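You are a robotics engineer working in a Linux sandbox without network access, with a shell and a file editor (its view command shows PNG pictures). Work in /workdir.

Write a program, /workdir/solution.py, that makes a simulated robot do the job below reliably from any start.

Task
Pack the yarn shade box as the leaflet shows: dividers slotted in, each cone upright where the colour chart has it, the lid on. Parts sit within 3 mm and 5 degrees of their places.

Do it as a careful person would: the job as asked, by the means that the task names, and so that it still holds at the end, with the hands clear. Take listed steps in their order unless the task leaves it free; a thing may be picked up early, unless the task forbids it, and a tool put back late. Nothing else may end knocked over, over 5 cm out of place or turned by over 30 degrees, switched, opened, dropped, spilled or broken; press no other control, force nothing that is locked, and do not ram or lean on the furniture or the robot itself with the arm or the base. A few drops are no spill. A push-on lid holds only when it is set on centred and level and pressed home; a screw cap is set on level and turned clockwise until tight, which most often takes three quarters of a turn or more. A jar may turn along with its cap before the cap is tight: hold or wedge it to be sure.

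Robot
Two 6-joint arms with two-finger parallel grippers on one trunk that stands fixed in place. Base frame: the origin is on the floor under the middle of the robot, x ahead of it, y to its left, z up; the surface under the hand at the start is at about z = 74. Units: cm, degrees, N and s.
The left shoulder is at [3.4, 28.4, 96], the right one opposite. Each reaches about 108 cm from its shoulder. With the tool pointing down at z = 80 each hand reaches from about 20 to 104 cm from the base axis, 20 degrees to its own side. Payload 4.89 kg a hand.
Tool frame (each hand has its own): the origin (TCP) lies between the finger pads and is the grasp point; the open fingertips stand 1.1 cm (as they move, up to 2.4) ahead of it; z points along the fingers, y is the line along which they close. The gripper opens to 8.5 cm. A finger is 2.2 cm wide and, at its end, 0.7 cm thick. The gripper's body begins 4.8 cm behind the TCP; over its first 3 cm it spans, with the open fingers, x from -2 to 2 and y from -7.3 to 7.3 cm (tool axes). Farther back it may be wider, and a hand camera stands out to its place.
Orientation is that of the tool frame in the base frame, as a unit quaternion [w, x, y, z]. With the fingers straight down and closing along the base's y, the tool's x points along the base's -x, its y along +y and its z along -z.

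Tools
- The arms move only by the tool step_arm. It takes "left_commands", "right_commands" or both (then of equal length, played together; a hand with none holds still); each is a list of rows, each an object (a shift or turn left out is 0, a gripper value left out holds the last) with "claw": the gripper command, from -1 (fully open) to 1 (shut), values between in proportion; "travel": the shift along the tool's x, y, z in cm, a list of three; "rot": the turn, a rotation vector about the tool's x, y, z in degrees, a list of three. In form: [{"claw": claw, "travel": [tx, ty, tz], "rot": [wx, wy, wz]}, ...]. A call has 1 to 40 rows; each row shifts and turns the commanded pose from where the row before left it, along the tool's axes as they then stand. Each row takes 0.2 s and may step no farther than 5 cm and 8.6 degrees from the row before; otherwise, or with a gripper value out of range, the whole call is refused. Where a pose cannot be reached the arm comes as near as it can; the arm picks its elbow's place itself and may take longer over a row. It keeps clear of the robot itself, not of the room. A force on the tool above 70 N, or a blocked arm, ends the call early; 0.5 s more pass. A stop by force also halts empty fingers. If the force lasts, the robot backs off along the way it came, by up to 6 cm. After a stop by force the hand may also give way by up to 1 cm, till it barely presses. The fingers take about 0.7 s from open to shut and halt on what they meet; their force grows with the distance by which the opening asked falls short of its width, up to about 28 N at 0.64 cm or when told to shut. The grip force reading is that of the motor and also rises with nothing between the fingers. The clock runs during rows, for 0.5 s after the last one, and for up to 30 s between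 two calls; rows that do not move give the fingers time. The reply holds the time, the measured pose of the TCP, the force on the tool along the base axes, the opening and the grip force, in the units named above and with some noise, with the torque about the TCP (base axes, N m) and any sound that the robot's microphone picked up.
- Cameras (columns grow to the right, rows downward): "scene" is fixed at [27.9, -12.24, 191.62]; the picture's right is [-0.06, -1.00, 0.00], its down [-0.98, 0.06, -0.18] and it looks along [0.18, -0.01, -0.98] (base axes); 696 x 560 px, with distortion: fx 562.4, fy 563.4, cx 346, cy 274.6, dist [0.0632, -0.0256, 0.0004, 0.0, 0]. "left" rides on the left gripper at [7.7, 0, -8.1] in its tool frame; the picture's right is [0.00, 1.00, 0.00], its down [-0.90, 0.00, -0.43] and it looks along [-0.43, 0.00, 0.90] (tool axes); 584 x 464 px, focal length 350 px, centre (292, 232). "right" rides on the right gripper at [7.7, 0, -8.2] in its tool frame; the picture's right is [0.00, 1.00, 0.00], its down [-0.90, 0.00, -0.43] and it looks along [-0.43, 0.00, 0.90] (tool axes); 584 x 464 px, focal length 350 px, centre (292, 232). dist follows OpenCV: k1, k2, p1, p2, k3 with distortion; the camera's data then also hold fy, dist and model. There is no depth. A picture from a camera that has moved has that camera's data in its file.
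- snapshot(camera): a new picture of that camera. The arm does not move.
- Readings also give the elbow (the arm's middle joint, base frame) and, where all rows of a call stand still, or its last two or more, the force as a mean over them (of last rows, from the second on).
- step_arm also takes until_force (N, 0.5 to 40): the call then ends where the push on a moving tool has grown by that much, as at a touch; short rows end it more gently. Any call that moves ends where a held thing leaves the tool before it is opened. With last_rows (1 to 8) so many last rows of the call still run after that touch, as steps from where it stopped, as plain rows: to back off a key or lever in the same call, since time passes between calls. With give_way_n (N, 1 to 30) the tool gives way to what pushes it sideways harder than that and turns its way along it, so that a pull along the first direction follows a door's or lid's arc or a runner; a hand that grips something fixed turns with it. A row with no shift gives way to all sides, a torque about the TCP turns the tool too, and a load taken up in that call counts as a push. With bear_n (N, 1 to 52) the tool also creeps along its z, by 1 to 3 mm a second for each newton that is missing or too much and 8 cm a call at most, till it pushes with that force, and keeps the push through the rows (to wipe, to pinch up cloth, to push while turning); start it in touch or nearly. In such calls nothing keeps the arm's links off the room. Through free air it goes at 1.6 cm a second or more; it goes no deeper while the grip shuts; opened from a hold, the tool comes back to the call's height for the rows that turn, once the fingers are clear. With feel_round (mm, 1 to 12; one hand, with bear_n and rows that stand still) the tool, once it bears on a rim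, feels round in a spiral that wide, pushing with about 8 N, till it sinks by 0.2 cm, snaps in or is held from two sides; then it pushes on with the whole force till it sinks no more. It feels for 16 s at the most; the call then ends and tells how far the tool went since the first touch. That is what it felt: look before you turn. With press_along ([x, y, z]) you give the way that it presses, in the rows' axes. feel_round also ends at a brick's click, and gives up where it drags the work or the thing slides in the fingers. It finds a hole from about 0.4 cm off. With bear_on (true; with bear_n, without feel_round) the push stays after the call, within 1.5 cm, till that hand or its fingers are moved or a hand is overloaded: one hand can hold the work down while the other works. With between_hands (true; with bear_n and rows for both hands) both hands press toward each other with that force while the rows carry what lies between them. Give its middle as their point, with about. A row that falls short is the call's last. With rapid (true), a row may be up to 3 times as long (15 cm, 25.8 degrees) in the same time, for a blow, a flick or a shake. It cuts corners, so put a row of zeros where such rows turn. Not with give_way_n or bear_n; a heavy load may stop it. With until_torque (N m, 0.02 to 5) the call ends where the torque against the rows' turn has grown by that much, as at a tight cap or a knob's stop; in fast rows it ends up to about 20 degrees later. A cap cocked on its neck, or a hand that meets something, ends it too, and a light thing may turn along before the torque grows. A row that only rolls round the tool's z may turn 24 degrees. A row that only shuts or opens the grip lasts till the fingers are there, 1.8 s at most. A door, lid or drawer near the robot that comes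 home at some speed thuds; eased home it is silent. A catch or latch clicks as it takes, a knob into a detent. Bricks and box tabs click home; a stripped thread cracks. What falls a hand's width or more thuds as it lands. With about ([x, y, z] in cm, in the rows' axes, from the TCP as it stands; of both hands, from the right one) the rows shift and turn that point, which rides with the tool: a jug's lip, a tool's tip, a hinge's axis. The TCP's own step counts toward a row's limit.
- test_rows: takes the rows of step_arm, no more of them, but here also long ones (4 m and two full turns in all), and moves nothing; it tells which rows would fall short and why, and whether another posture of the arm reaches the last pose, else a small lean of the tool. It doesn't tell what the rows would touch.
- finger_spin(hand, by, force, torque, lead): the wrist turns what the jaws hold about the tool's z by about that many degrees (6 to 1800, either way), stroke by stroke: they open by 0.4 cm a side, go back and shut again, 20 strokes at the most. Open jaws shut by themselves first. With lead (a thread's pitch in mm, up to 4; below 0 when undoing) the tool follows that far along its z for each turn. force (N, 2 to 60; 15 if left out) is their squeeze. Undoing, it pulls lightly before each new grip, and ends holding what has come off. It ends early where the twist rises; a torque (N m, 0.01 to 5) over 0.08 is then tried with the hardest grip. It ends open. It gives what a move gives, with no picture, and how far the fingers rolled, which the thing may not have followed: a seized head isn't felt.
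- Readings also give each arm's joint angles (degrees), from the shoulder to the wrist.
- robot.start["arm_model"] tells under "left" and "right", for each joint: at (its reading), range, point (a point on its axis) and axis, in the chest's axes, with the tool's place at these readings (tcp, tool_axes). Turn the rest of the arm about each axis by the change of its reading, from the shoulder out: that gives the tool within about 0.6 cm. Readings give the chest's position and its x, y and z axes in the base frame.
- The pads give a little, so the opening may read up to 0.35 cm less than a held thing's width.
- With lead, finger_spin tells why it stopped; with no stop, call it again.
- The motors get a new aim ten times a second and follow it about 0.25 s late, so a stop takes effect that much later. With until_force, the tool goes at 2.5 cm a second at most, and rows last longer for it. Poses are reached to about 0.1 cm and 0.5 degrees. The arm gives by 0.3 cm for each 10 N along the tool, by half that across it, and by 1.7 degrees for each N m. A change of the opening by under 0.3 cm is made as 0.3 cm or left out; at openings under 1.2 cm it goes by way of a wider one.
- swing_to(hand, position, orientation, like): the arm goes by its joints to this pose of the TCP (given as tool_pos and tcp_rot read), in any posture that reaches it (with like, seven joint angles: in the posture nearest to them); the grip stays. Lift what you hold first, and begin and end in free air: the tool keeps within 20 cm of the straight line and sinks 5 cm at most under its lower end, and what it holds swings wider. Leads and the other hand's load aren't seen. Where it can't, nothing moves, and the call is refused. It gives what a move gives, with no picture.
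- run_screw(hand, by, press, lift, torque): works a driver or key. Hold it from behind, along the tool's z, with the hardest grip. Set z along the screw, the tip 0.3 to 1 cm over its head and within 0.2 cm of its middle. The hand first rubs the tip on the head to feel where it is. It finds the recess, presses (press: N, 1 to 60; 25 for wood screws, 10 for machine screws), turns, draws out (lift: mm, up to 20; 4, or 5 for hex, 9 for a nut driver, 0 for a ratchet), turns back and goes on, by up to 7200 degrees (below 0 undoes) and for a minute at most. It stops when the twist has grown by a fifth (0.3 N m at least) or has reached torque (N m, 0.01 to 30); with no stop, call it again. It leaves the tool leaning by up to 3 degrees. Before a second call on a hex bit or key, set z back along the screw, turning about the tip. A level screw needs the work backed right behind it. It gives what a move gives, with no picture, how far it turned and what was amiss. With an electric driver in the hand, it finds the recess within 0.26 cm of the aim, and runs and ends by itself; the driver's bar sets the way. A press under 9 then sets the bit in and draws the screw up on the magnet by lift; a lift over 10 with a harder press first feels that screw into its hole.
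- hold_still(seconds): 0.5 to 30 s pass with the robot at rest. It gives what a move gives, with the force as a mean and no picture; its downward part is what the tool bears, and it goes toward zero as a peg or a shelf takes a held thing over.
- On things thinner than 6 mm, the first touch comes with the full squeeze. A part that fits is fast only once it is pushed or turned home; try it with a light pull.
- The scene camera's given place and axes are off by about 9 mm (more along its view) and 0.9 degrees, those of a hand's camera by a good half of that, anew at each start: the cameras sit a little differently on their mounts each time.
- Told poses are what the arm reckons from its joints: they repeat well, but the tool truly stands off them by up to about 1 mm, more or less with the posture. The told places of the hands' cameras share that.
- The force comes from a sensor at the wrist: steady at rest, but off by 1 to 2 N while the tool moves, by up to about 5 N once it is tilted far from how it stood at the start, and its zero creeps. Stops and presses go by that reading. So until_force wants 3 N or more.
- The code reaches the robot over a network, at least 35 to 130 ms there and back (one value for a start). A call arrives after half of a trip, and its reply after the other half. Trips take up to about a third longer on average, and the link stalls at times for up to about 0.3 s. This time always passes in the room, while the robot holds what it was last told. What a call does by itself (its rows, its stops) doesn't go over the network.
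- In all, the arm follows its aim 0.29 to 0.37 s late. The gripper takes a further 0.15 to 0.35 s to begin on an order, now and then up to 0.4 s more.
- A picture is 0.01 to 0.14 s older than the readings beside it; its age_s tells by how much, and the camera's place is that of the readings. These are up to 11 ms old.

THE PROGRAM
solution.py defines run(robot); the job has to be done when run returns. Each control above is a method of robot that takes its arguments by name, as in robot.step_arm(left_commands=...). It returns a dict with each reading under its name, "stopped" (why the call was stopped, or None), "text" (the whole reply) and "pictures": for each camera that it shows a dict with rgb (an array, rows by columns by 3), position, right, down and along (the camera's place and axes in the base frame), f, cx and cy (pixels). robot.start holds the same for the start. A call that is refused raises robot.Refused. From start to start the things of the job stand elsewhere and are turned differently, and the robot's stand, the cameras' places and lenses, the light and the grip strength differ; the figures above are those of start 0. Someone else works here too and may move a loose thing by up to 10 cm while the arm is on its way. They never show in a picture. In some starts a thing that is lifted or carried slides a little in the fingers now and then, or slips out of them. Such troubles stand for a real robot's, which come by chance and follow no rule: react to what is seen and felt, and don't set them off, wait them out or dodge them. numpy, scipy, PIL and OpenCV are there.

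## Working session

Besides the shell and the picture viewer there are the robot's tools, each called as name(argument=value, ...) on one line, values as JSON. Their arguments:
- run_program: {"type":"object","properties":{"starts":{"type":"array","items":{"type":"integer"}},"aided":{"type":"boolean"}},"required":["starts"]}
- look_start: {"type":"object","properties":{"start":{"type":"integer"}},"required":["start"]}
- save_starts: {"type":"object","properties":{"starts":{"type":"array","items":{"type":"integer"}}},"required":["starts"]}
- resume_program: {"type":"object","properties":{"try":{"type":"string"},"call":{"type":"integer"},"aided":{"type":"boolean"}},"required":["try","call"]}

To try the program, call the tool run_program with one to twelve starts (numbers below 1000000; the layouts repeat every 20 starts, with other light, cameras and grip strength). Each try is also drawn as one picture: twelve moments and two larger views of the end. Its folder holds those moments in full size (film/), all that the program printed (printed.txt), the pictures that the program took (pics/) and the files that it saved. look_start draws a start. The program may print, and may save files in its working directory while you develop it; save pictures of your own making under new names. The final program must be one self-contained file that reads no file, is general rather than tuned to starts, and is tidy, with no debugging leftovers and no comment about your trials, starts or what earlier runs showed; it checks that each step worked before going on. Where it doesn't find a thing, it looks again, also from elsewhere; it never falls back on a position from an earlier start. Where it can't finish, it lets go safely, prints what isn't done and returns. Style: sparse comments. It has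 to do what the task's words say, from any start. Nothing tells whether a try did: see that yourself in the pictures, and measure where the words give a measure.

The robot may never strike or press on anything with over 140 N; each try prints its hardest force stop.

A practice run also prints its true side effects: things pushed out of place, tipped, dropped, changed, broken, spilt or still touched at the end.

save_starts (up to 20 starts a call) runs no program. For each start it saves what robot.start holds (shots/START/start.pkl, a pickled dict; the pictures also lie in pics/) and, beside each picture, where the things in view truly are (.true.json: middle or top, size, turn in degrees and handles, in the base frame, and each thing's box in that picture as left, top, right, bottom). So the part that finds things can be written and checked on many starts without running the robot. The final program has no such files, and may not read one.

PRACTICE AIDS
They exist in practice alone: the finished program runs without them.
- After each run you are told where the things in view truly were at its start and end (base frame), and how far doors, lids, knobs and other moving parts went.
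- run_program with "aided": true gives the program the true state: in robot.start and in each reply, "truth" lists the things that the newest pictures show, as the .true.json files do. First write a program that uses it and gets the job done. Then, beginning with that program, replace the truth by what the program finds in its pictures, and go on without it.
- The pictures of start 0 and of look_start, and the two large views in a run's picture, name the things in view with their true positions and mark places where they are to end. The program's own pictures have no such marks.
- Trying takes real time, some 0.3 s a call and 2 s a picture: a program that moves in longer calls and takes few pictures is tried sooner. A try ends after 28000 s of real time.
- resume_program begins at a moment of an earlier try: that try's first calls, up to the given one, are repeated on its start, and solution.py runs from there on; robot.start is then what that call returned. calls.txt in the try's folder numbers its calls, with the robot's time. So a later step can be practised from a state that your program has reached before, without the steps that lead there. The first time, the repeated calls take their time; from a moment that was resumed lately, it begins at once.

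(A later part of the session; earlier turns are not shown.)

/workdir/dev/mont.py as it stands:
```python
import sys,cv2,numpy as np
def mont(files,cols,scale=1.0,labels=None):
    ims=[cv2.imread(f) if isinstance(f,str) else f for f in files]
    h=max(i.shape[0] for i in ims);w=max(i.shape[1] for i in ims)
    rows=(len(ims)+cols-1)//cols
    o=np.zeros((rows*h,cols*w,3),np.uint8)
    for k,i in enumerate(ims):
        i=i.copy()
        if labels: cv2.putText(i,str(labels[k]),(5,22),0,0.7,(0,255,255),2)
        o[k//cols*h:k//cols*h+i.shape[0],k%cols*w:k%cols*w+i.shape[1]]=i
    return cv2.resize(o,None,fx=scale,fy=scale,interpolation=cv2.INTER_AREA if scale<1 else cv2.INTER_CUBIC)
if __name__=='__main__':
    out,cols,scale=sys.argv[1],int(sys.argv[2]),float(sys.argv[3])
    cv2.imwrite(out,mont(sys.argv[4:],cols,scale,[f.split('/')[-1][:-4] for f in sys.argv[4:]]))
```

```bash
cd /workdir && cat src/c_view.py src/d_find.py
```

```text
class View:
    """A picture of a hand camera, with the geometry to measure in it."""

    def __init__(self, picture, arm):
        self.arm, self.opening = arm, arm.opening
        axes = np.array([picture[k] for k in ("right", "down", "along")]).T
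        self.tool = Pose(arm.pose.p, axes @ CAMERA_AXES.T)
        self.told = Pose(self.tool(CAMERA_PLACE), axes)
        self.rgb = cv2.GaussianBlur(np.asarray(picture["rgb"], np.float32), (0, 0), 0.7)
        self.grey = self.rgb @ np.float32([0.55, 0.3, 0.15])
        self.f, self.centre = picture["f"], np.array([picture["cx"], picture["cy"]]) - 0.5
        self.camera = self.told.nudged(arm.mount)
        self.clear = np.zeros(self.grey.shape, np.uint8)
        self.clear[4:-4, 4:-4] = 1
        self.hide_fingers()

    def hide_fingers(self):
        tip, gap = fingertip(self.opening), self.opening / 2
        grow = 0.1 if self.arm.mount.any() else 0.5
        for side in (-1, 1):
            for sections in (((1.1, gap, gap + 0.7, tip), (1.1, gap, gap + 0.8, tip - 3.8)),
                             ((0.8, gap + 0.5, gap + 1.3, tip - 0.8), (1.5, gap, gap + 2.0, tip - 4.2)),
                             ((1.5, gap + 0.2, gap + 1.8, tip - 4.0), (1.9, gap + 0.2, gap + 5.5, tip - 6.3))):
                corners = [(s * (x + grow), side * y, z + grow) for x, near, far, z in sections
                           for s in (-1, 1) for y in (near - grow, far + grow)]
                self.hide(self.tool(corners))

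    def hide(self, corners):
        pixels = np.clip(self.project(corners), -3000, 3000).astype(np.int32)
        cv2.fillConvexPoly(self.clear, cv2.convexHull(pixels), 0)

    def project(self, points):
        q = (np.asarray(points) - self.camera.p) @ self.camera.R
        return q[..., :2] / np.maximum(q[..., 2:], 0.01) * self.f + self.centre

    def ray(self, pixels):
        q = (np.asarray(pixels) - self.centre) / self.f
        return np.concatenate([q, np.ones_like(q[..., :1])], -1) @ self.camera.R.T

    def on_plane(self, pixels, z):
        ray = self.ray(pixels)
        return self.camera.p + ray * ((z - self.camera.p[2]) / np.minimum(ray[..., 2:], -1e-3))

    def sample(self, image, pixels):
        shape = pixels.shape[:-1]
        grid = np.clip(pixels, -9, 9999).astype(np.float32).reshape(-1, shape[-1], 2)
        return cv2.remap(image, grid, None, cv2.INTER_LINEAR).reshape(shape + image.shape[2:])

    def colours(self, points):
        """The colours at the points, and which of them can be seen."""
        pixels = self.project(points)
        return self.sample(self.rgb, pixels), self.sample(self.clear, pixels) > 0

    def edges(self, points, along, toward, reach, coloured=False):
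        """Seeks each model edge within reach pixels; the bright side lies in the toward direction."""
        pixels = self.project(points)
        tangent = unit(self.project(points + 0.05 * along) - pixels)
        normal = tangent[:, ::-1] * [1, -1]
        normal *= np.sign(((self.project(points + 0.05 * toward) - pixels) * normal).sum(1))[:, None]
        offsets = np.arange(-reach - 1.5, reach + 1.6, 0.5)
        line = pixels[:, None] + offsets[:, None] * normal[:, None]
        image = self.rgb if coloured else self.grey
        profile = sum(self.sample(image, line + k * tangent[:, None]) for k in (-1.5, 0, 1.5)) / 3
        slope = profile[:, 4:] - profile[:, :-4]
        if coloured:
            slope = np.linalg.norm(slope, axis=2)
        offsets, rows = offsets[2:-2], np.arange(len(points))
        peaks = (slope[:, 1:-1] >= slope[:, :-2]) & (slope[:, 1:-1] >= slope[:, 2:])
        best = (slope[:, 1:-1] * peaks * (1 - 0.5 * np.abs(offsets[1:-1]) / reach)).argmax(1)
        a, b, c = (slope[rows, best + k] for k in range(3))
        shift = offsets[best + 1] + np.clip(0.25 * (a - c) / np.minimum(a - 2 * b + c, -1e-6), -0.3, 0.3)
        found = pixels + shift[:, None] * normal
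        visible = (self.sample(self.clear, pixels) > 0) & (self.sample(self.clear, found) > 0)
        return found, normal, visible, visible & peaks[rows, best] & (b > 7)


def segments(*lines, spacing=0.45):
    """Edge points from (start, end, toward the bright side)."""
    parts = []
    for start, end, toward in lines:
        start, end = np.array(start, float), np.array(end, float)
        points = np.linspace(start, end, max(2, int(np.linalg.norm(end - start) / spacing) + 1))
        parts.append([points, np.tile(unit(end - start), (len(points), 1)), np.tile(toward, (len(points), 1))])
    return np.concatenate(parts, axis=1)


def rectangle(half, z, inward=1, margin=0.5):
    a, b = half
    return segments(*[((margin - a, s * b, z), (a - margin, s * b, z), -s * inward * Y) for s in (-1, 1)],
                    *[((s * a, margin - b, z), (s * a, b - margin, z), -s * inward * X) for s in (-1, 1)])


def circle(radius, z, count=32):
    angle = np.arange(count) * 2 * np.pi / count
    out = np.c_[np.cos(angle), np.sin(angle), 0 * angle]
    return np.array([radius * out + z * Z, np.cross(Z, out), -out])


def placed(model, pose):
    return pose(model[0]), model[1] @ pose.R.T, model[2] @ pose.R.T


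def fit(views, model, pose, slack, reaches=(6, 3, 2), coloured=False):
    """Fits a model's edges to the views; slack is how far each of the pose's six values may go.

    Returns the pose and the share of the visible edge that agrees with it.
    """
    slack = np.array(slack, float)
    free, x = slack > 0, np.zeros(6)

    def errors(values):
        x[free] = values
        points = pose.nudged(x)(model[0])
        return np.concatenate([((view.project(points) - found) * normal).sum(1)[good]
                               for view, (found, normal, _, good) in zip(views, seen)])

    for reach in reaches:
        seen = [view.edges(*placed(model, pose.nudged(x)), reach, coloured) for view in views]
        if sum(s[3].sum() for s in seen) < 8:
            return pose, 0.0
        solved = least_squares(lambda v: np.r_[errors(v), 0.5 * v / slack[free]], x[free],
                               loss="cauchy", f_scale=reach / 4, x_scale=1.0, max_nfev=15, ftol=1e-4)
        agreeing = (np.abs(errors(solved.x)) < 1.0).sum()
    return pose.nudged(x), agreeing / sum(s[2].sum() for s in seen)


def plan_view(view, centre, radius, z, cell, yaw=0.0):
    """Points of a square grid on a level plane: columns along the yaw's x, rows along its y."""
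    ticks = np.arange(-radius, radius + cell / 2, cell)
    R = turn(yaw * Z)
    points = np.r_[centre[:2], z] + ticks[None, :, None] * R[:, 0] + ticks[:, None, None] * R[:, 1]
    return points, view.project(points)


def offset(image, rows, columns):
    return np.roll(image, (-int(round(rows)), -int(round(columns))), (0, 1))


def ridges(grey, clear, gap):
    """How clearly each cell lies on a bright strip that runs along the rows, and where that is known."""
    light = cv2.blur(np.log(grey + 12), (3, 1))
    known = clear * offset(clear, gap, 0) * offset(clear, -gap, 0)
    rise = light - np.maximum(offset(light, gap, 0), offset(light, -gap, 0))
    return np.clip(rise / 0.15, 0, 1) * known, known


def run_mean(image, length):
    return cv2.blur(image, (int(length) | 1, 1), borderType=cv2.BORDER_CONSTANT)


RIM_EDGES = np.concatenate([rectangle(OUTER, RIM), rectangle(INNER, RIM, -1)], axis=1)
LID_EDGES = rectangle(LID, LID_HEIGHT)
LEVEL = (3, 3, 0, 0, 0, 10)


def card_edges(length):
    """The top face of a divider, whose frame lies in the middle of that face."""
    end = length / 2 - 0.5
    return segments(*[((-end, s * CARD / 2, 0), (end, s * CARD / 2, 0), -s * Y) for s in (-1, 1)])


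def card_shift(view, card, length, search=1.5):
    """How far along itself a divider lies off the pose, by its ends and notches; None if they don't show."""
    marks = [(0.12 - length / 2, 1), (length / 2 - 0.12, -1)]
    if length == LONG:
        marks += [(n * PITCH + s * 0.32, s) for n in (-1, 0, 1) for s in (-1, 1)]
    step = 0.04
    along = np.arange(-length / 2 - search - 1, length / 2 + search + 1, step)
    pixels = view.project(card(along[None, :, None] * X + np.array([-0.06, 0, 0.06])[:, None, None] * Y))
    light = np.log(view.sample(view.grey, pixels).mean(0) + 12)
    slope = np.gradient(gaussian_filter1d(light, 2.5)) / step
    slope *= minimum_filter1d(view.sample(view.clear, pixels).min(0), 13)
    shifts = np.arange(-search, search, step)
    curves = np.array([sign * np.interp(at + shifts, along, slope) for at, sign in marks])
    best = np.clip(curves, -1, 1.5).sum(0).argmax()
    near = np.abs(shifts - shifts[best]) < 0.25
    weights = [np.maximum(c[near] - c[near].max() / 2, 0) for c in curves if c[near].max() > 0.3]
    if len(weights) < (2 if length == LONG else 1):
        return None
    return float(np.mean([w @ shifts[near] / w.sum() for w in weights]))


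def fit_card(view, card, length):
    """Refines the pose of a standing divider; None if it is not there."""
    card, share = fit([view], card_edges(length), card, (0, 3, 0, 0, 0, 5), (5, 3, 2))
    shift = card_shift(view, card, length)
    return card @ Pose(shift * X) if share > 0.5 and shift is not None else None


def find_box(view, centre, radius):
    """The box's pose up to a half turn, or None."""
    cell, z, best = 0.3, view.arm.table + RIM, []
    a, b = (np.array(OUTER) + INNER) / 2 / cell
    for yaw in np.arange(0, 90, 2.0):
        points, pixels = plan_view(view, centre, radius + 16, z, cell, yaw)
        grey, clear = view.sample(view.grey, pixels), np.float32(view.sample(view.clear, pixels))
        maps = ridges(grey, clear, 2), ridges(grey.T.copy(), clear.T.copy(), 2)
        for quarter in (0, 1):
            scores, weights = [], []
            for way, (length, away) in enumerate(((a, b), (b, a))):
                for store, image in zip((scores, weights), maps[way ^ quarter]):
                    mean = run_mean(image, 2 * length)
                    store += [offset(mean, s * away, 0).T if way ^ quarter else offset(mean, s * away, 0)
                              for s in (-1, 1)]
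            total = sum(scores) / (sum(weights) + 0.8)
            at = np.unravel_index(total.argmax(), total.shape)
            best.append((total[at], flat(points[at] - RIM * Z, yaw + 90 * quarter)))
    slack = (3, 3, 0.2, 0.2, 0.2, 10) if view.arm.mount.any() else (3, 3, 1, 1, 1, 10)
    fits = [fit([view], RIM_EDGES, pose, slack) for _, pose in sorted(best, key=lambda c: -c[0])[:3]]
    pose, share = max(fits, key=lambda f: f[1])
    return level(pose, view.arm.table) if share > 0.6 and walls_seen(view, pose) >= 3 else None


def level(box, table):
    return flat(np.r_[box(RIM * Z)[:2], table], box.yaw)


def walls_seen(view, box):
    """How many of the box's walls show their rim where the pose has it."""
    points, along, toward = placed(RIM_EDGES, box)
    found, normal, _, good = view.edges(points, along, toward, 2)
    good &= np.abs(((view.project(points) - found) * normal).sum(1)) < 1.3
    return sum((good & (side * RIM_EDGES[0][:, k] > INNER[k] - 0.1)).sum() >= 16 for k in (0, 1) for side in (-1, 1))


def calibrate(arm, views, box):
    """Finds the camera's true seat on the hand, and the table's height, from several views of the box."""
    x = np.r_[arm.mount, np.zeros(4)]

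    def apply(values):
        for view in views:
            view.camera = view.told.nudged(values[:6])
        return box.nudged(np.r_[values[6:9], 0, 0, values[9]])

    def errors(values):
        points = apply(values)(RIM_EDGES[0])
        return np.concatenate([((view.project(points) - found) * normal).sum(1)[good]
                               for view, (found, normal, _, good) in zip(views, seen)])

    for reach in (14, 7, 3, 2):
        model = placed(RIM_EDGES, apply(x))
        seen = [view.edges(*model, reach) for view in views]
        x = least_squares(lambda v: np.r_[errors(v), v[:6], 10 * v[8]], x, loss="soft_l1", f_scale=0.3).x
    agreeing = (np.abs(errors(x)) < 1).sum() / sum(s[2].sum() for s in seen)
    return x[:6], apply(x), agreeing


def label_evidence(view, box):
    """Positive if the label is seen on the -y wall or is missing from the +y wall, else negative."""
    evidence = 0.0
    eye = box.inverse()(view.camera.p)
    for side in (-1, 1):
        if (side * eye[1] - OUTER[1]) / eye[2] > 0.2:
            points = [(x, side * OUTER[1], z) for x in np.linspace(-5.5, 5.5, 23) for z in (1.6, 3.5)]
            rgb, seen = view.colours(box(points))
            if seen.sum() > 25:
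                red = rgb[seen, 0] > 1.6 * rgb[seen, 1:].max(1)
                evidence -= side * (2 * red.mean() - 1)
    return evidence


def find_cards(view, centre, radius):
    """The dividers that stand in the rack, as (length, pose)."""
    cell, found = 0.15, []
    for yaw in np.arange(0, 180, 1.5):
        points, pixels = plan_view(view, centre, radius + 12, view.arm.table + RACK_TOP, cell, yaw)
        ridge, known = ridges(view.sample(view.grey, pixels), np.float32(view.sample(view.clear, pixels)), 3)
        for length in (LONG, SHORT):
            score = length * run_mean(ridge - 0.5 * known, length / cell)
            for _ in range(6):
                row, column = np.unravel_index(score.argmax(), score.shape)
                if score[row, column] < 0.27 * length:
                    break
                found.append((score[row, column], length, flat(points[row, column], yaw)))
                score[max(row - 8, 0):row + 9, max(column - 80, 0):column + 81] = 0
    cards, tried = [], []
    for _, length, pose in sorted(found, key=lambda c: -c[0]):
        if not any(np.all(np.abs(other.inverse()(pose.p)[:2]) < (12, 1.5)) for other in tried):
            tried.append(pose)
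            pose = fit_card(view, pose, length)
            if pose and view.colours(pose([length / 2 * X, -length / 2 * X]))[1].all():
                cards.append((length, pose))
    return cards


def find_lid(view, centre, radius, z):
    """The pose of the lid whose lower edge is at height z, or None."""
    cell, best = 0.3, []
    navy = np.clip((np.log((view.rgb[..., 2] + 8) / (view.rgb[..., :2].mean(2) + 8)) - 0.1) / 0.15, 0, 1)
    for yaw in np.arange(0, 180, 3.0):
        points, pixels = plan_view(view, centre, radius + 16, z + LID_HEIGHT, cell, yaw)
        vote = (2 * view.sample(navy, pixels) - 1) * view.sample(view.clear, pixels)
        inside, around = (cv2.boxFilter(vote, -1, tuple(int(2 * (h + more) / cell) | 1 for h in LID),
                                        normalize=False) for more in (0, 1.5))
        score = (1.5 * inside - 0.5 * around) * cell ** 2 / (4 * LID[0] * LID[1])
        at = np.unravel_index(score.argmax(), score.shape)
        best.append((score[at], flat(points[at] - LID_HEIGHT * Z, yaw)))
    score, pose = max(best, key=lambda c: c[0])
    pose, share = fit([view], LID_EDGES, pose, LEVEL, (14, 8, 4, 2), coloured=True)
    return pose if score > 0.6 and share > 0.5 else None


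def find_discs(view, centre, radius, z, size):
    """Middles of tan discs of that radius at height z: the cones' cores or the lid's knob."""
    cell = size / 7
    points, pixels = plan_view(view, centre, radius + 2 * size, z, cell)
    colour = cv2.GaussianBlur(np.log(view.sample(view.rgb, pixels) + 10), (0, 0), 0.8)
    middle = cv2.blur(colour, (5, 5))
    score = np.zeros(colour.shape[:2], np.float32)
    for x, y, _ in circle(1, 0, 16)[0]:
        inside, outside = (np.linalg.norm(offset(colour, r * y, r * x) - middle, axis=2) for r in (4.8, 9.2))
        score += (np.minimum(outside / 0.25, 1) - np.minimum(inside / 0.2, 1.5)) / 16
    warm, yellow = middle[..., 0] - middle[..., 1], middle[..., 1] - middle[..., 2]
    score *= (warm > 0.05) & (warm < 0.42) & (yellow > 0.1) & (yellow < 0.62) & (view.sample(view.clear, pixels) > 0)
    peaks = (score > 0.4) & (score == cv2.dilate(score, np.ones((15, 15), np.uint8)))
    discs = []
    for point in points[peaks]:
        pose, share = fit([view], circle(size, 0), Pose(point), (1, 1, 0, 0, 0, 0), (3, 2), coloured=True)
        if share > 0.6 and view.colours(pose(circle(size, 0)[0]))[1].mean() > 0.7:
            discs.append(pose.p)
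    return discs


def shade_of(view, top):
    """The yarn's colour on the shoulder of an upright cone, relative to its core, which is lit alike."""
    ring = top + circle(1.2, SHOULDER - CONE_HEIGHT)[0]
    apart = np.linalg.norm(view.on_plane(view.project(ring), top[2]) - top, axis=1)
    toward = (ring - top)[:, :2] @ (view.camera.p - top)[:2]
    rgb, seen = view.colours(ring)
    use = seen & (apart > CORE_R + 0.25) & (toward >= np.median(toward))
    if use.sum() < 4:
        return None
    core = np.median(view.colours(top + circle(0.4, 0, 12)[0])[0], axis=0)
    return np.log((np.median(rgb[use], axis=0) + 0.15 * core.mean()) / (core + 0.15 * core.mean()))
```

```bash
cd /workdir && cat src/e_job.py src/z_debug.py dev/lib.py dev/show.py
```

```text
def cell_place(number):
    """Where the chart's shade of that index stands, in the box's frame."""
    return np.array([(number % 4 - 1.5) * PITCH, (1 - number // 4) * PITCH, FLOOR])


def like(pose, former):
    """Of the two half-turn twins of a pose, the one nearer to the former."""
    return pose if abs(wrap(pose.yaw - former.yaw)) < 90 else pose @ flat((0, 0, 0), 180)


class Job:
    def __init__(self, robot):
        self.left, self.right = Arm(robot, "left"), Arm(robot, "right")
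        self.box = None
        self.rack = None

    def spots(self, arm):
        return [np.array([x, y * arm.sign, arm.table + 4]) for x in (60, 48, 72) for y in (3, 32, -12)]

    def survey_box(self, arm):
        for spot in ([] if self.box is None else [self.box.p]) + self.spots(arm):
            view = arm.inspect(spot, 46, tilt=8)
            box = view and find_box(view, spot, 26)
            if box:
                self.box = box if self.box is None else like(box, self.box)
                return
        raise Failure("the box was not found")

    def prepare(self, arm):
        for _ in range(3):
            self.survey_box(arm)
            centre, heading = self.box.p + RIM * Z, arm.heading(self.box.p)
            across = heading + wrap(self.box.yaw + 90 - heading, 180)
            plan = sorted([(across, -18), (heading, 24), (heading - 85, 0), (heading + 85, 0)])
            views = [arm.inspect(centre, 29, yaw, tilt) for yaw, tilt in plan]
            views = [view for view in views if view]
            mount, box, agreeing = calibrate(arm, views, self.box.at_height(arm.table))
            evidence = sum(label_evidence(view, box) for view in views)
            print(arm.side, "calibrated", mount.round(3), box.p.round(2), round(box.yaw, 2), round(agreeing, 2), round(evidence, 2))
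            if agreeing > 0.75 and abs(evidence) > 0.4:
                arm.mount, arm.table = mount, box.p[2]
                self.box = box if evidence > 0 else box @ flat((0, 0, 0), 180)
                return
        raise Failure("the camera could not be calibrated")

    def insert_card(self, length, place):
        arm = self.right
        spot = self.rack if self.rack is not None else np.array([52, -33, 78.0])
        view = arm.inspect(spot, 36, yaw=0)
        cards = [(n, c) for n, c in find_cards(view, spot, 20, arm.table + RACK_TOP)
                 if np.any(np.abs(self.box.inverse()(c.p)[:2]) > np.array(BASE) + 1)]
        print("cards", [(n, c.p.round(2), round(c.yaw, 2)) for n, c in cards])
        self.rack = np.mean([c.p for _, c in cards], axis=0)
        card = min([c for n, c in cards if n == length], key=lambda c: c.p[0])
        view = arm.inspect(card.p, 24, yaw=card.yaw - 90)
        card, share = fit([view], card_edges(length), card, LEVEL, (6, 3, 2))
        print("card", card.p.round(2), card.yaw, share)
        yaw = arm.heading(card.p) + wrap(card.yaw - arm.heading(card.p), 180)
        card = flat(card.p, yaw)
        grasp = Pose(card.p + (fingertip(0.3) - 1.9) * Z, tool_axes(yaw))
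        arm.travel(grasp.raised(4), arm.table + 15, opening=1.8, rest=1)
        view = arm.look()
        c2, share = fit([view], card_edges(length), card, (0.01, 3, 0, 0, 0, 5), (8, 3, 2))
        print("card near", (card.inverse() @ c2).p.round(3), c2.yaw - card.yaw, share)
        card = c2
        grasp = Pose(card.p + (fingertip(0.3) - 1.9) * Z, tool_axes(card.yaw))
        print(arm.feel(grasp), arm.wrench)
        arm.settle(grasp, 0.06, 0.3)
        print("grip", arm.grip(0), arm.wrench)
        held = arm.pose.inverse() @ card
        arm.look()
        print(arm.feel(grasp.raised(2), force=15), arm.wrench)
        seat = self.box @ place
        seat = flat(seat.p, arm.heading(seat.p) + wrap(seat.yaw - arm.heading(seat.p), 180))
        place = self.box.inverse() @ seat
        back = 4.5 if length == LONG else 1.5
        lookout = (seat @ Pose((-back, 0, 6.4))) @ held.inverse()
        print(arm.travel(lookout, arm.table + 15, rest=2))
        for k in range(1):
            view = arm.look()
            view.clear[:] = 0
            view.clear[4:-4, 4:-4] = 1
            view.hide_fingers()
            strip = segments(*[((-1.4, s * CARD / 2, 0), (-7.8, s * CARD / 2, 0), -s * Y) for s in (-1, 1)], spacing=0.15)
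            card, share = fit([view], strip, view.tool @ held, (0, 1, 1, 0, 0, 5), (10, 4, 2))
            held2 = view.tool.inverse() @ card
            print("held", held.p.round(3), held2.p.round(3), turn_of((held.inverse() @ held2).R).round(2), share)
            card, share = fit([view], strip, view.tool @ held, (0, 1, 0, 0, 0, 5), (10, 4, 2))
            held = view.tool.inverse() @ card
            view.hide(card([(x, y, z) for x in (-length / 2, 0) for y in (-0.3, 0.3) for z in (0, -CARD_HEIGHT)]))
            box, share = fit([view], RIM_EDGES, self.box, (3, 3, 0.2, 0, 0, 10), (8, 3, 2))
            print("box", (self.box.inverse() @ box).p.round(3), round(wrap(box.yaw - self.box.yaw), 2), share, walls_seen(view, box))
            self.box = box.at_height(arm.table)
        goal = self.box @ place @ held.inverse()
        entry = RIM - FLOOR if length == LONG else CARD_HEIGHT
        arm.move(goal.raised(entry + 2.5))
        arm.settle(goal.raised(entry + 0.35))
        arm.look()
        zero = arm.wrench
        def report(tag):
            e = goal.inverse() @ arm.pose
            print(tag, arm.reading["stopped"], e.p.round(2), turn_of(e.R).round(2), (goal.R.T @ (arm.wrench - zero)[:3]).round(1), (goal.R.T @ (arm.wrench - zero)[3:]).round(2), arm.reading["time"])
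        report("hover")
        arm.follow([goal.raised(entry + 0.05), goal.raised(entry - 0.25)], rest=2)
        report("probe")
        if abs(arm.wrench - zero)[2] > 1.3:
            for dy in (0.1, -0.1, 0.2, -0.2, 0):
                arm.follow([goal.raised(entry - 0.25).nudged([0, dy, 0, 0, 0, 0])], rest=2)
                report("wiggle")
                if abs(arm.wrench - zero)[2] < 1.0:
                    break
        for h in (entry - 1.0, 1.6, 0.3, -0.15):
            stopped = arm.feel(goal.raised(h), force=10, rest=2)
            report("down")
            if stopped:
                print(arm.reading["text"])
                break
        arm.look()
        arm.grip(1.8)
        arm.move(arm.aim.raised(6))
        arm.inspect(self.box.p + RIM * Z, 26, yaw=goal.yaw + 180, tilt=8)

    def run(self):
        self.left.park()
        self.prepare(self.right)
        top = FLOOR + CARD_HEIGHT
        for y in (0.5, -0.5):
            self.insert_card(LONG, flat((0, y * PITCH, top), 0))
        for x in (-1, 0, 1):
            self.insert_card(SHORT, flat((x * PITCH, 0, top), 90))


def run(robot):
    Job(robot).run()


_run, _look, _send = run, Arm.look, Arm.send
_views, _calls = [], []


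def _dlook(self):
    import sys
    v = _look(self)
    f = sys._getframe(1)
    names = []
    while f and len(names) < 3:
        names.append(f.f_code.co_name); f = f.f_back
    _views.append(dict(side=self.side, tool=(v.tool.p, v.tool.R), opening=v.opening, mount=self.mount.copy(),
                       table=self.table, told=(v.told.p, v.told.R), where=names, time=self.reading["time"],
                       truth=self.reading.get("truth")))
    return v


def _dsend(self, rows, **options):
    s = _send(self, rows, **options)
    r = self.reading
    _calls.append({k: v for k, v in r.items() if k != "pictures"})
    extra = [l for l in r["text"].split("\n") if not l.startswith(("time", "left", "right", "chest"))]
    if s or extra:
        print("   !!", r["time"], self.side, s, extra, self.pose.p, self.opening)
    return s


Arm.look, Arm.send = _dlook, _dsend


def run(robot):
    import pickle, traceback, sys
    np.set_printoptions(suppress=True, linewidth=200, precision=3)
    out, sys.stdout = sys.stdout, open("log.txt", "w", buffering=1)
    try:
        _run(robot)
    except Exception:
        traceback.print_exc(file=sys.stdout)
    finally:
        pickle.dump(dict(views=_views, calls=_calls), open("log.pkl", "wb"))
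        sys.stdout = out
        print(open("log.txt").read().strip().split("\n")[-1][:200])
import sys,glob,json,pickle,time,os
sys.path.insert(0,'/workdir/dev')
for f in sorted(glob.glob('/workdir/src/[a-y]_*.py')): exec(compile(open(f).read(),f,'exec'))
from mont import mont
np.set_printoptions(suppress=True,linewidth=200,precision=3)
class FakeArm:
    def __init__(s,pose,opening,mount=None,table=74.0): s.pose=pose;s.opening=opening;s.mount=np.zeros(6) if mount is None else np.array(mount);s.table=table
CAM=Pose([7.7,0,-8.2],np.array([[0,1,0],[-.903,0,-.43],[-.43,0,.903]]).T)
def mkview(pic,opening=8.5,mount=None):
    told=Pose(pic['position'], np.array([pic[k] for k in ("right","down","along")]).T)
    return View(pic,FakeArm(told@CAM.inverse(),opening,mount))
def draw(v,items=(),gain=1.0,mask=True):
    im=np.clip(v.rgb[...,::-1]*gain,0,255).astype(np.uint8).copy()
    if mask:
        c,_=cv2.findContours(v.clear,cv2.RETR_LIST,cv2.CHAIN_APPROX_SIMPLE); cv2.drawContours(im,c,-1,(255,0,255),1)
    for P in items:
        for u in np.atleast_2d(v.project(P)):
            if abs(u).max()<5000: cv2.circle(im,(int(u[0]*16),int(u[1]*16)),10,(0,0,255),-1,cv2.LINE_AA,4)
    return im
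def loadrun(d):
    d=d if d.startswith('runs') else 'runs/'+d
    L=pickle.load(open(d+'/log.pkl','rb'))
    files=sorted(f for f in glob.glob(d+'/pics/*.png') if not os.path.basename(f).startswith('000_'))
    files.sort(key=lambda f:int(os.path.basename(f).split('_')[0]))
    for m,f in zip(L['views'],files): m['file']=f
    assert len(files)==len(L['views']),(len(files),len(L['views']))
    return L
def getview(L,i,mount=None):
    m=L['views'][i]; pic=json.load(open(m['file'][:-3]+'json')); pic['rgb']=cv2.imread(m['file'])[...,::-1]
    a=FakeArm(Pose(*m['tool']),m['opening'],m['mount'] if mount is None else mount,m['table']); a.side=m['side']
    return View(pic,a)
from lib import *
L=loadrun(sys.argv[1])
if len(sys.argv)==2:
    for i,m in enumerate(L['views']): print(i,m['side'][0],m['time'],'/'.join(m['where']),m['tool'][0],m['opening'])
else:
    idx=[]
    for a in sys.argv[4:]:
        idx+=list(range(int(a.split(':')[0]),int(a.split(':')[1]))) if ':' in a else [int(a)]
    cv2.imwrite('dev/a.png',mont([L['views'][i]['file'] for i in idx],int(sys.argv[2]),float(sys.argv[3]),idx))
```

View /workdir/start0/pics/000_scene.png

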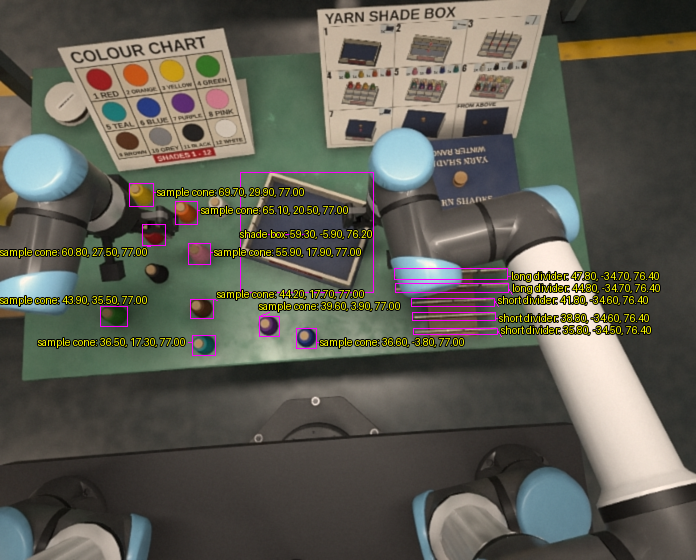

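```bash
cd /workdir && ls runs/005_start0 runs/005_start0/pics shots/3 shots/3/pics && cat runs/005_start0/log.txt | cut -c1-220 | head -60; python3 - <<'E'
import json
t=json.load(open('shots/3/pics/000_scene.true.json'))
print(json.dumps(t)[:2500])
E
cat dev/mont.py
```

```text
runs/005_start0:
calls.txt
film
film.png
log.pkl
pics
printed.txt
solution.py

runs/005_start0/pics:
000_left.json
000_left.png
000_right.json
000_right.png
000_scene.json
000_scene.png
004_right.json
004_right.png
006_right.json
006_right.png
009_right.json
009_right.png
011_right.json
011_right.png
014_right.json
014_right.png
016_right.json
016_right.png
019_right.json
019_right.png
022_right.json
022_right.png
028_right.json
028_right.png
032_right.json
032_right.png
039_right.json
039_right.png
046_right.json
046_right.png
051_right.json
051_right.png
054_right.json
054_right.png

shots/3:
pics
start.pkl

shots/3/pics:
000_left.json
000_left.png
000_left.true.json
000_right.json
000_right.png
000_right.true.json
000_scene.json
000_scene.png
000_scene.true.json
{"time_s": 0.0, "things": [{"name": "shade box", "centre": [60.1, -8.0, 76.2], "size": [25.1, 19.4, 4.4], "yaw": -90.0, "tilt": 0, "foot_top_z": [74.0, 78.4], "box": [308, 250, 453, 364]}, {"name": "long divider", "centre": [51.6, -37.2, 76.4], "size": [23.2, 0.3, 3.6], "yaw": -91.0, "tilt": 0, "foot_top_z": [74.6, 78.2], "box": [482, 352, 626, 363]}, {"name": "long divider", "centre": [54.6, -37.3, 76.4], "size": [23.2, 0.3, 3.6], "yaw": -91.0, "tilt": 0, "foot_top_z": [74.6, 78.2], "box": [481, 334, 624, 346]}, {"name": "short divider", "centre": [42.6, -37.0, 76.4], "size": [16.6, 0.3, 3.6], "yaw": -91.0, "tilt": 0, "foot_top_z": [74.6, 78.2], "box": [503, 407, 610, 416]}, {"name": "short divider", "centre": [45.6, -37.1, 76.4], "size":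 [16.6, 0.3, 3.6], "yaw": -91.0, "tilt": 0, "foot_top_z": [74.6, 78.2], "box": [502, 388, 609, 398]}, {"name": "short divider", "centre": [48.6, -37.2, 76.4], "size": [16.6, 0.3, 3.6], "yaw": -91.0, "tilt": 0, "foot_top_z": [74.6, 78.2], "box": [502, 370, 607, 380]}, {"name": "sample cone", "centre": [58.0, 40.9, 77.0], "size": [4.1, 4.1, 6.0], "yaw": -96.0, "tilt": 0, "foot_top_z": [74.0, 80.0], "box": [85, 298, 115, 324]}, {"name": "sample cone", "centre": [54.6, 13.4, 77.0], "size": [4.1, 4.1, 6.0], "yaw": 151.0, "tilt": 0, "foot_top_z": [74.0, 80.0], "box": [246, 321, 270, 347]}, {"name": "sample cone", "centre": [65.3, 18.1, 77.0], "size": [4.1, 4.1, 6.0], "yaw": -53.0, "tilt": 0, "foot_top_z": [74.0, 80.0], "box": [223, 261, 247, 287]}, {"name": "sample cone", "centre": [53.4, 31.5, 77.0], "size": [4.1, 4.1, 6.0], "yaw": -104.0, "tilt": 0, "foot_top_z": [74.0, 80.0], "box": [137, 326, 166, 352]}, {"name": "sample cone", "centre": [80.7, 42.0, 77.0], "size": [4.1, 4.1, 6.0], "yaw": -122.0, "tilt": 0, "foot_top_z": [74.0, 80.0]}, {"name": "sample cone", "centre": [75.9, 4.3, 77.0], "size": [4.1, 4.1, 6.0], "yaw": 156.0, "tilt": 0, "foot_top_z": [74.0, 80.0], "box": [303, 206, 326, 233]}, {"name": "sample cone", "centre": [63.3, 25.1, 77.0], "size": [4.1, 4.1, 6.0], "yaw": -95.0, "tilt": 0, "foot_top_z": [74.0, 80.0], "box": [181, 271, 207, 297]}, {"name": "sample cone", "centre": [42.8, 6.2, 77.0], "size": [4.1, 4.1, 6.0], "yaw": -175.0, "tilt": 0, "foot_top_z": [74.0, 80.0], "box": [284, 392, 308, 417]}, {"name": "sample cone", "centre": [47.9, 23.0, 77.0], "size": [4.1, 4.1, 6.0], "yaw": 151.0, "tilt": 0, "foot_top_z": [74.0, 80.0], "box": [185, 359, 212, 384]}, {"name": "sample cone", "centre": [77.7, 13.4, 77.0], 
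import sys,cv2,numpy as np
def mont(files,cols,scale=1.0,labels=None):
    ims=[cv2.imread(f) if isinstance(f,str) else f for f in files]
    h=max(i.shape[0] for i in ims);w=max(i.shape[1] for i in ims)
    rows=(len(ims)+cols-1)//cols
    o=np.zeros((rows*h,cols*w,3),np.uint8)
    for k,i in enumerate(ims):
        i=i.copy()
        if labels: cv2.putText(i,str(labels[k]),(5,22),0,0.7,(0,255,255),2)
        o[k//cols*h:k//cols*h+i.shape[0],k%cols*w:k%cols*w+i.shape[1]]=i
    return cv2.resize(o,None,fx=scale,fy=scale,interpolation=cv2.INTER_AREA if scale<1 else cv2.INTER_CUBIC)
if __name__=='__main__':
    out,cols,scale=sys.argv[1],int(sys.argv[2]),float(sys.argv[3])
    cv2.imwrite(out,mont(sys.argv[4:],cols,scale,[f.split('/')[-1][:-4] for f in sys.argv[4:]]))cat: runs/005_start0/log.txt: No such file or directory
```

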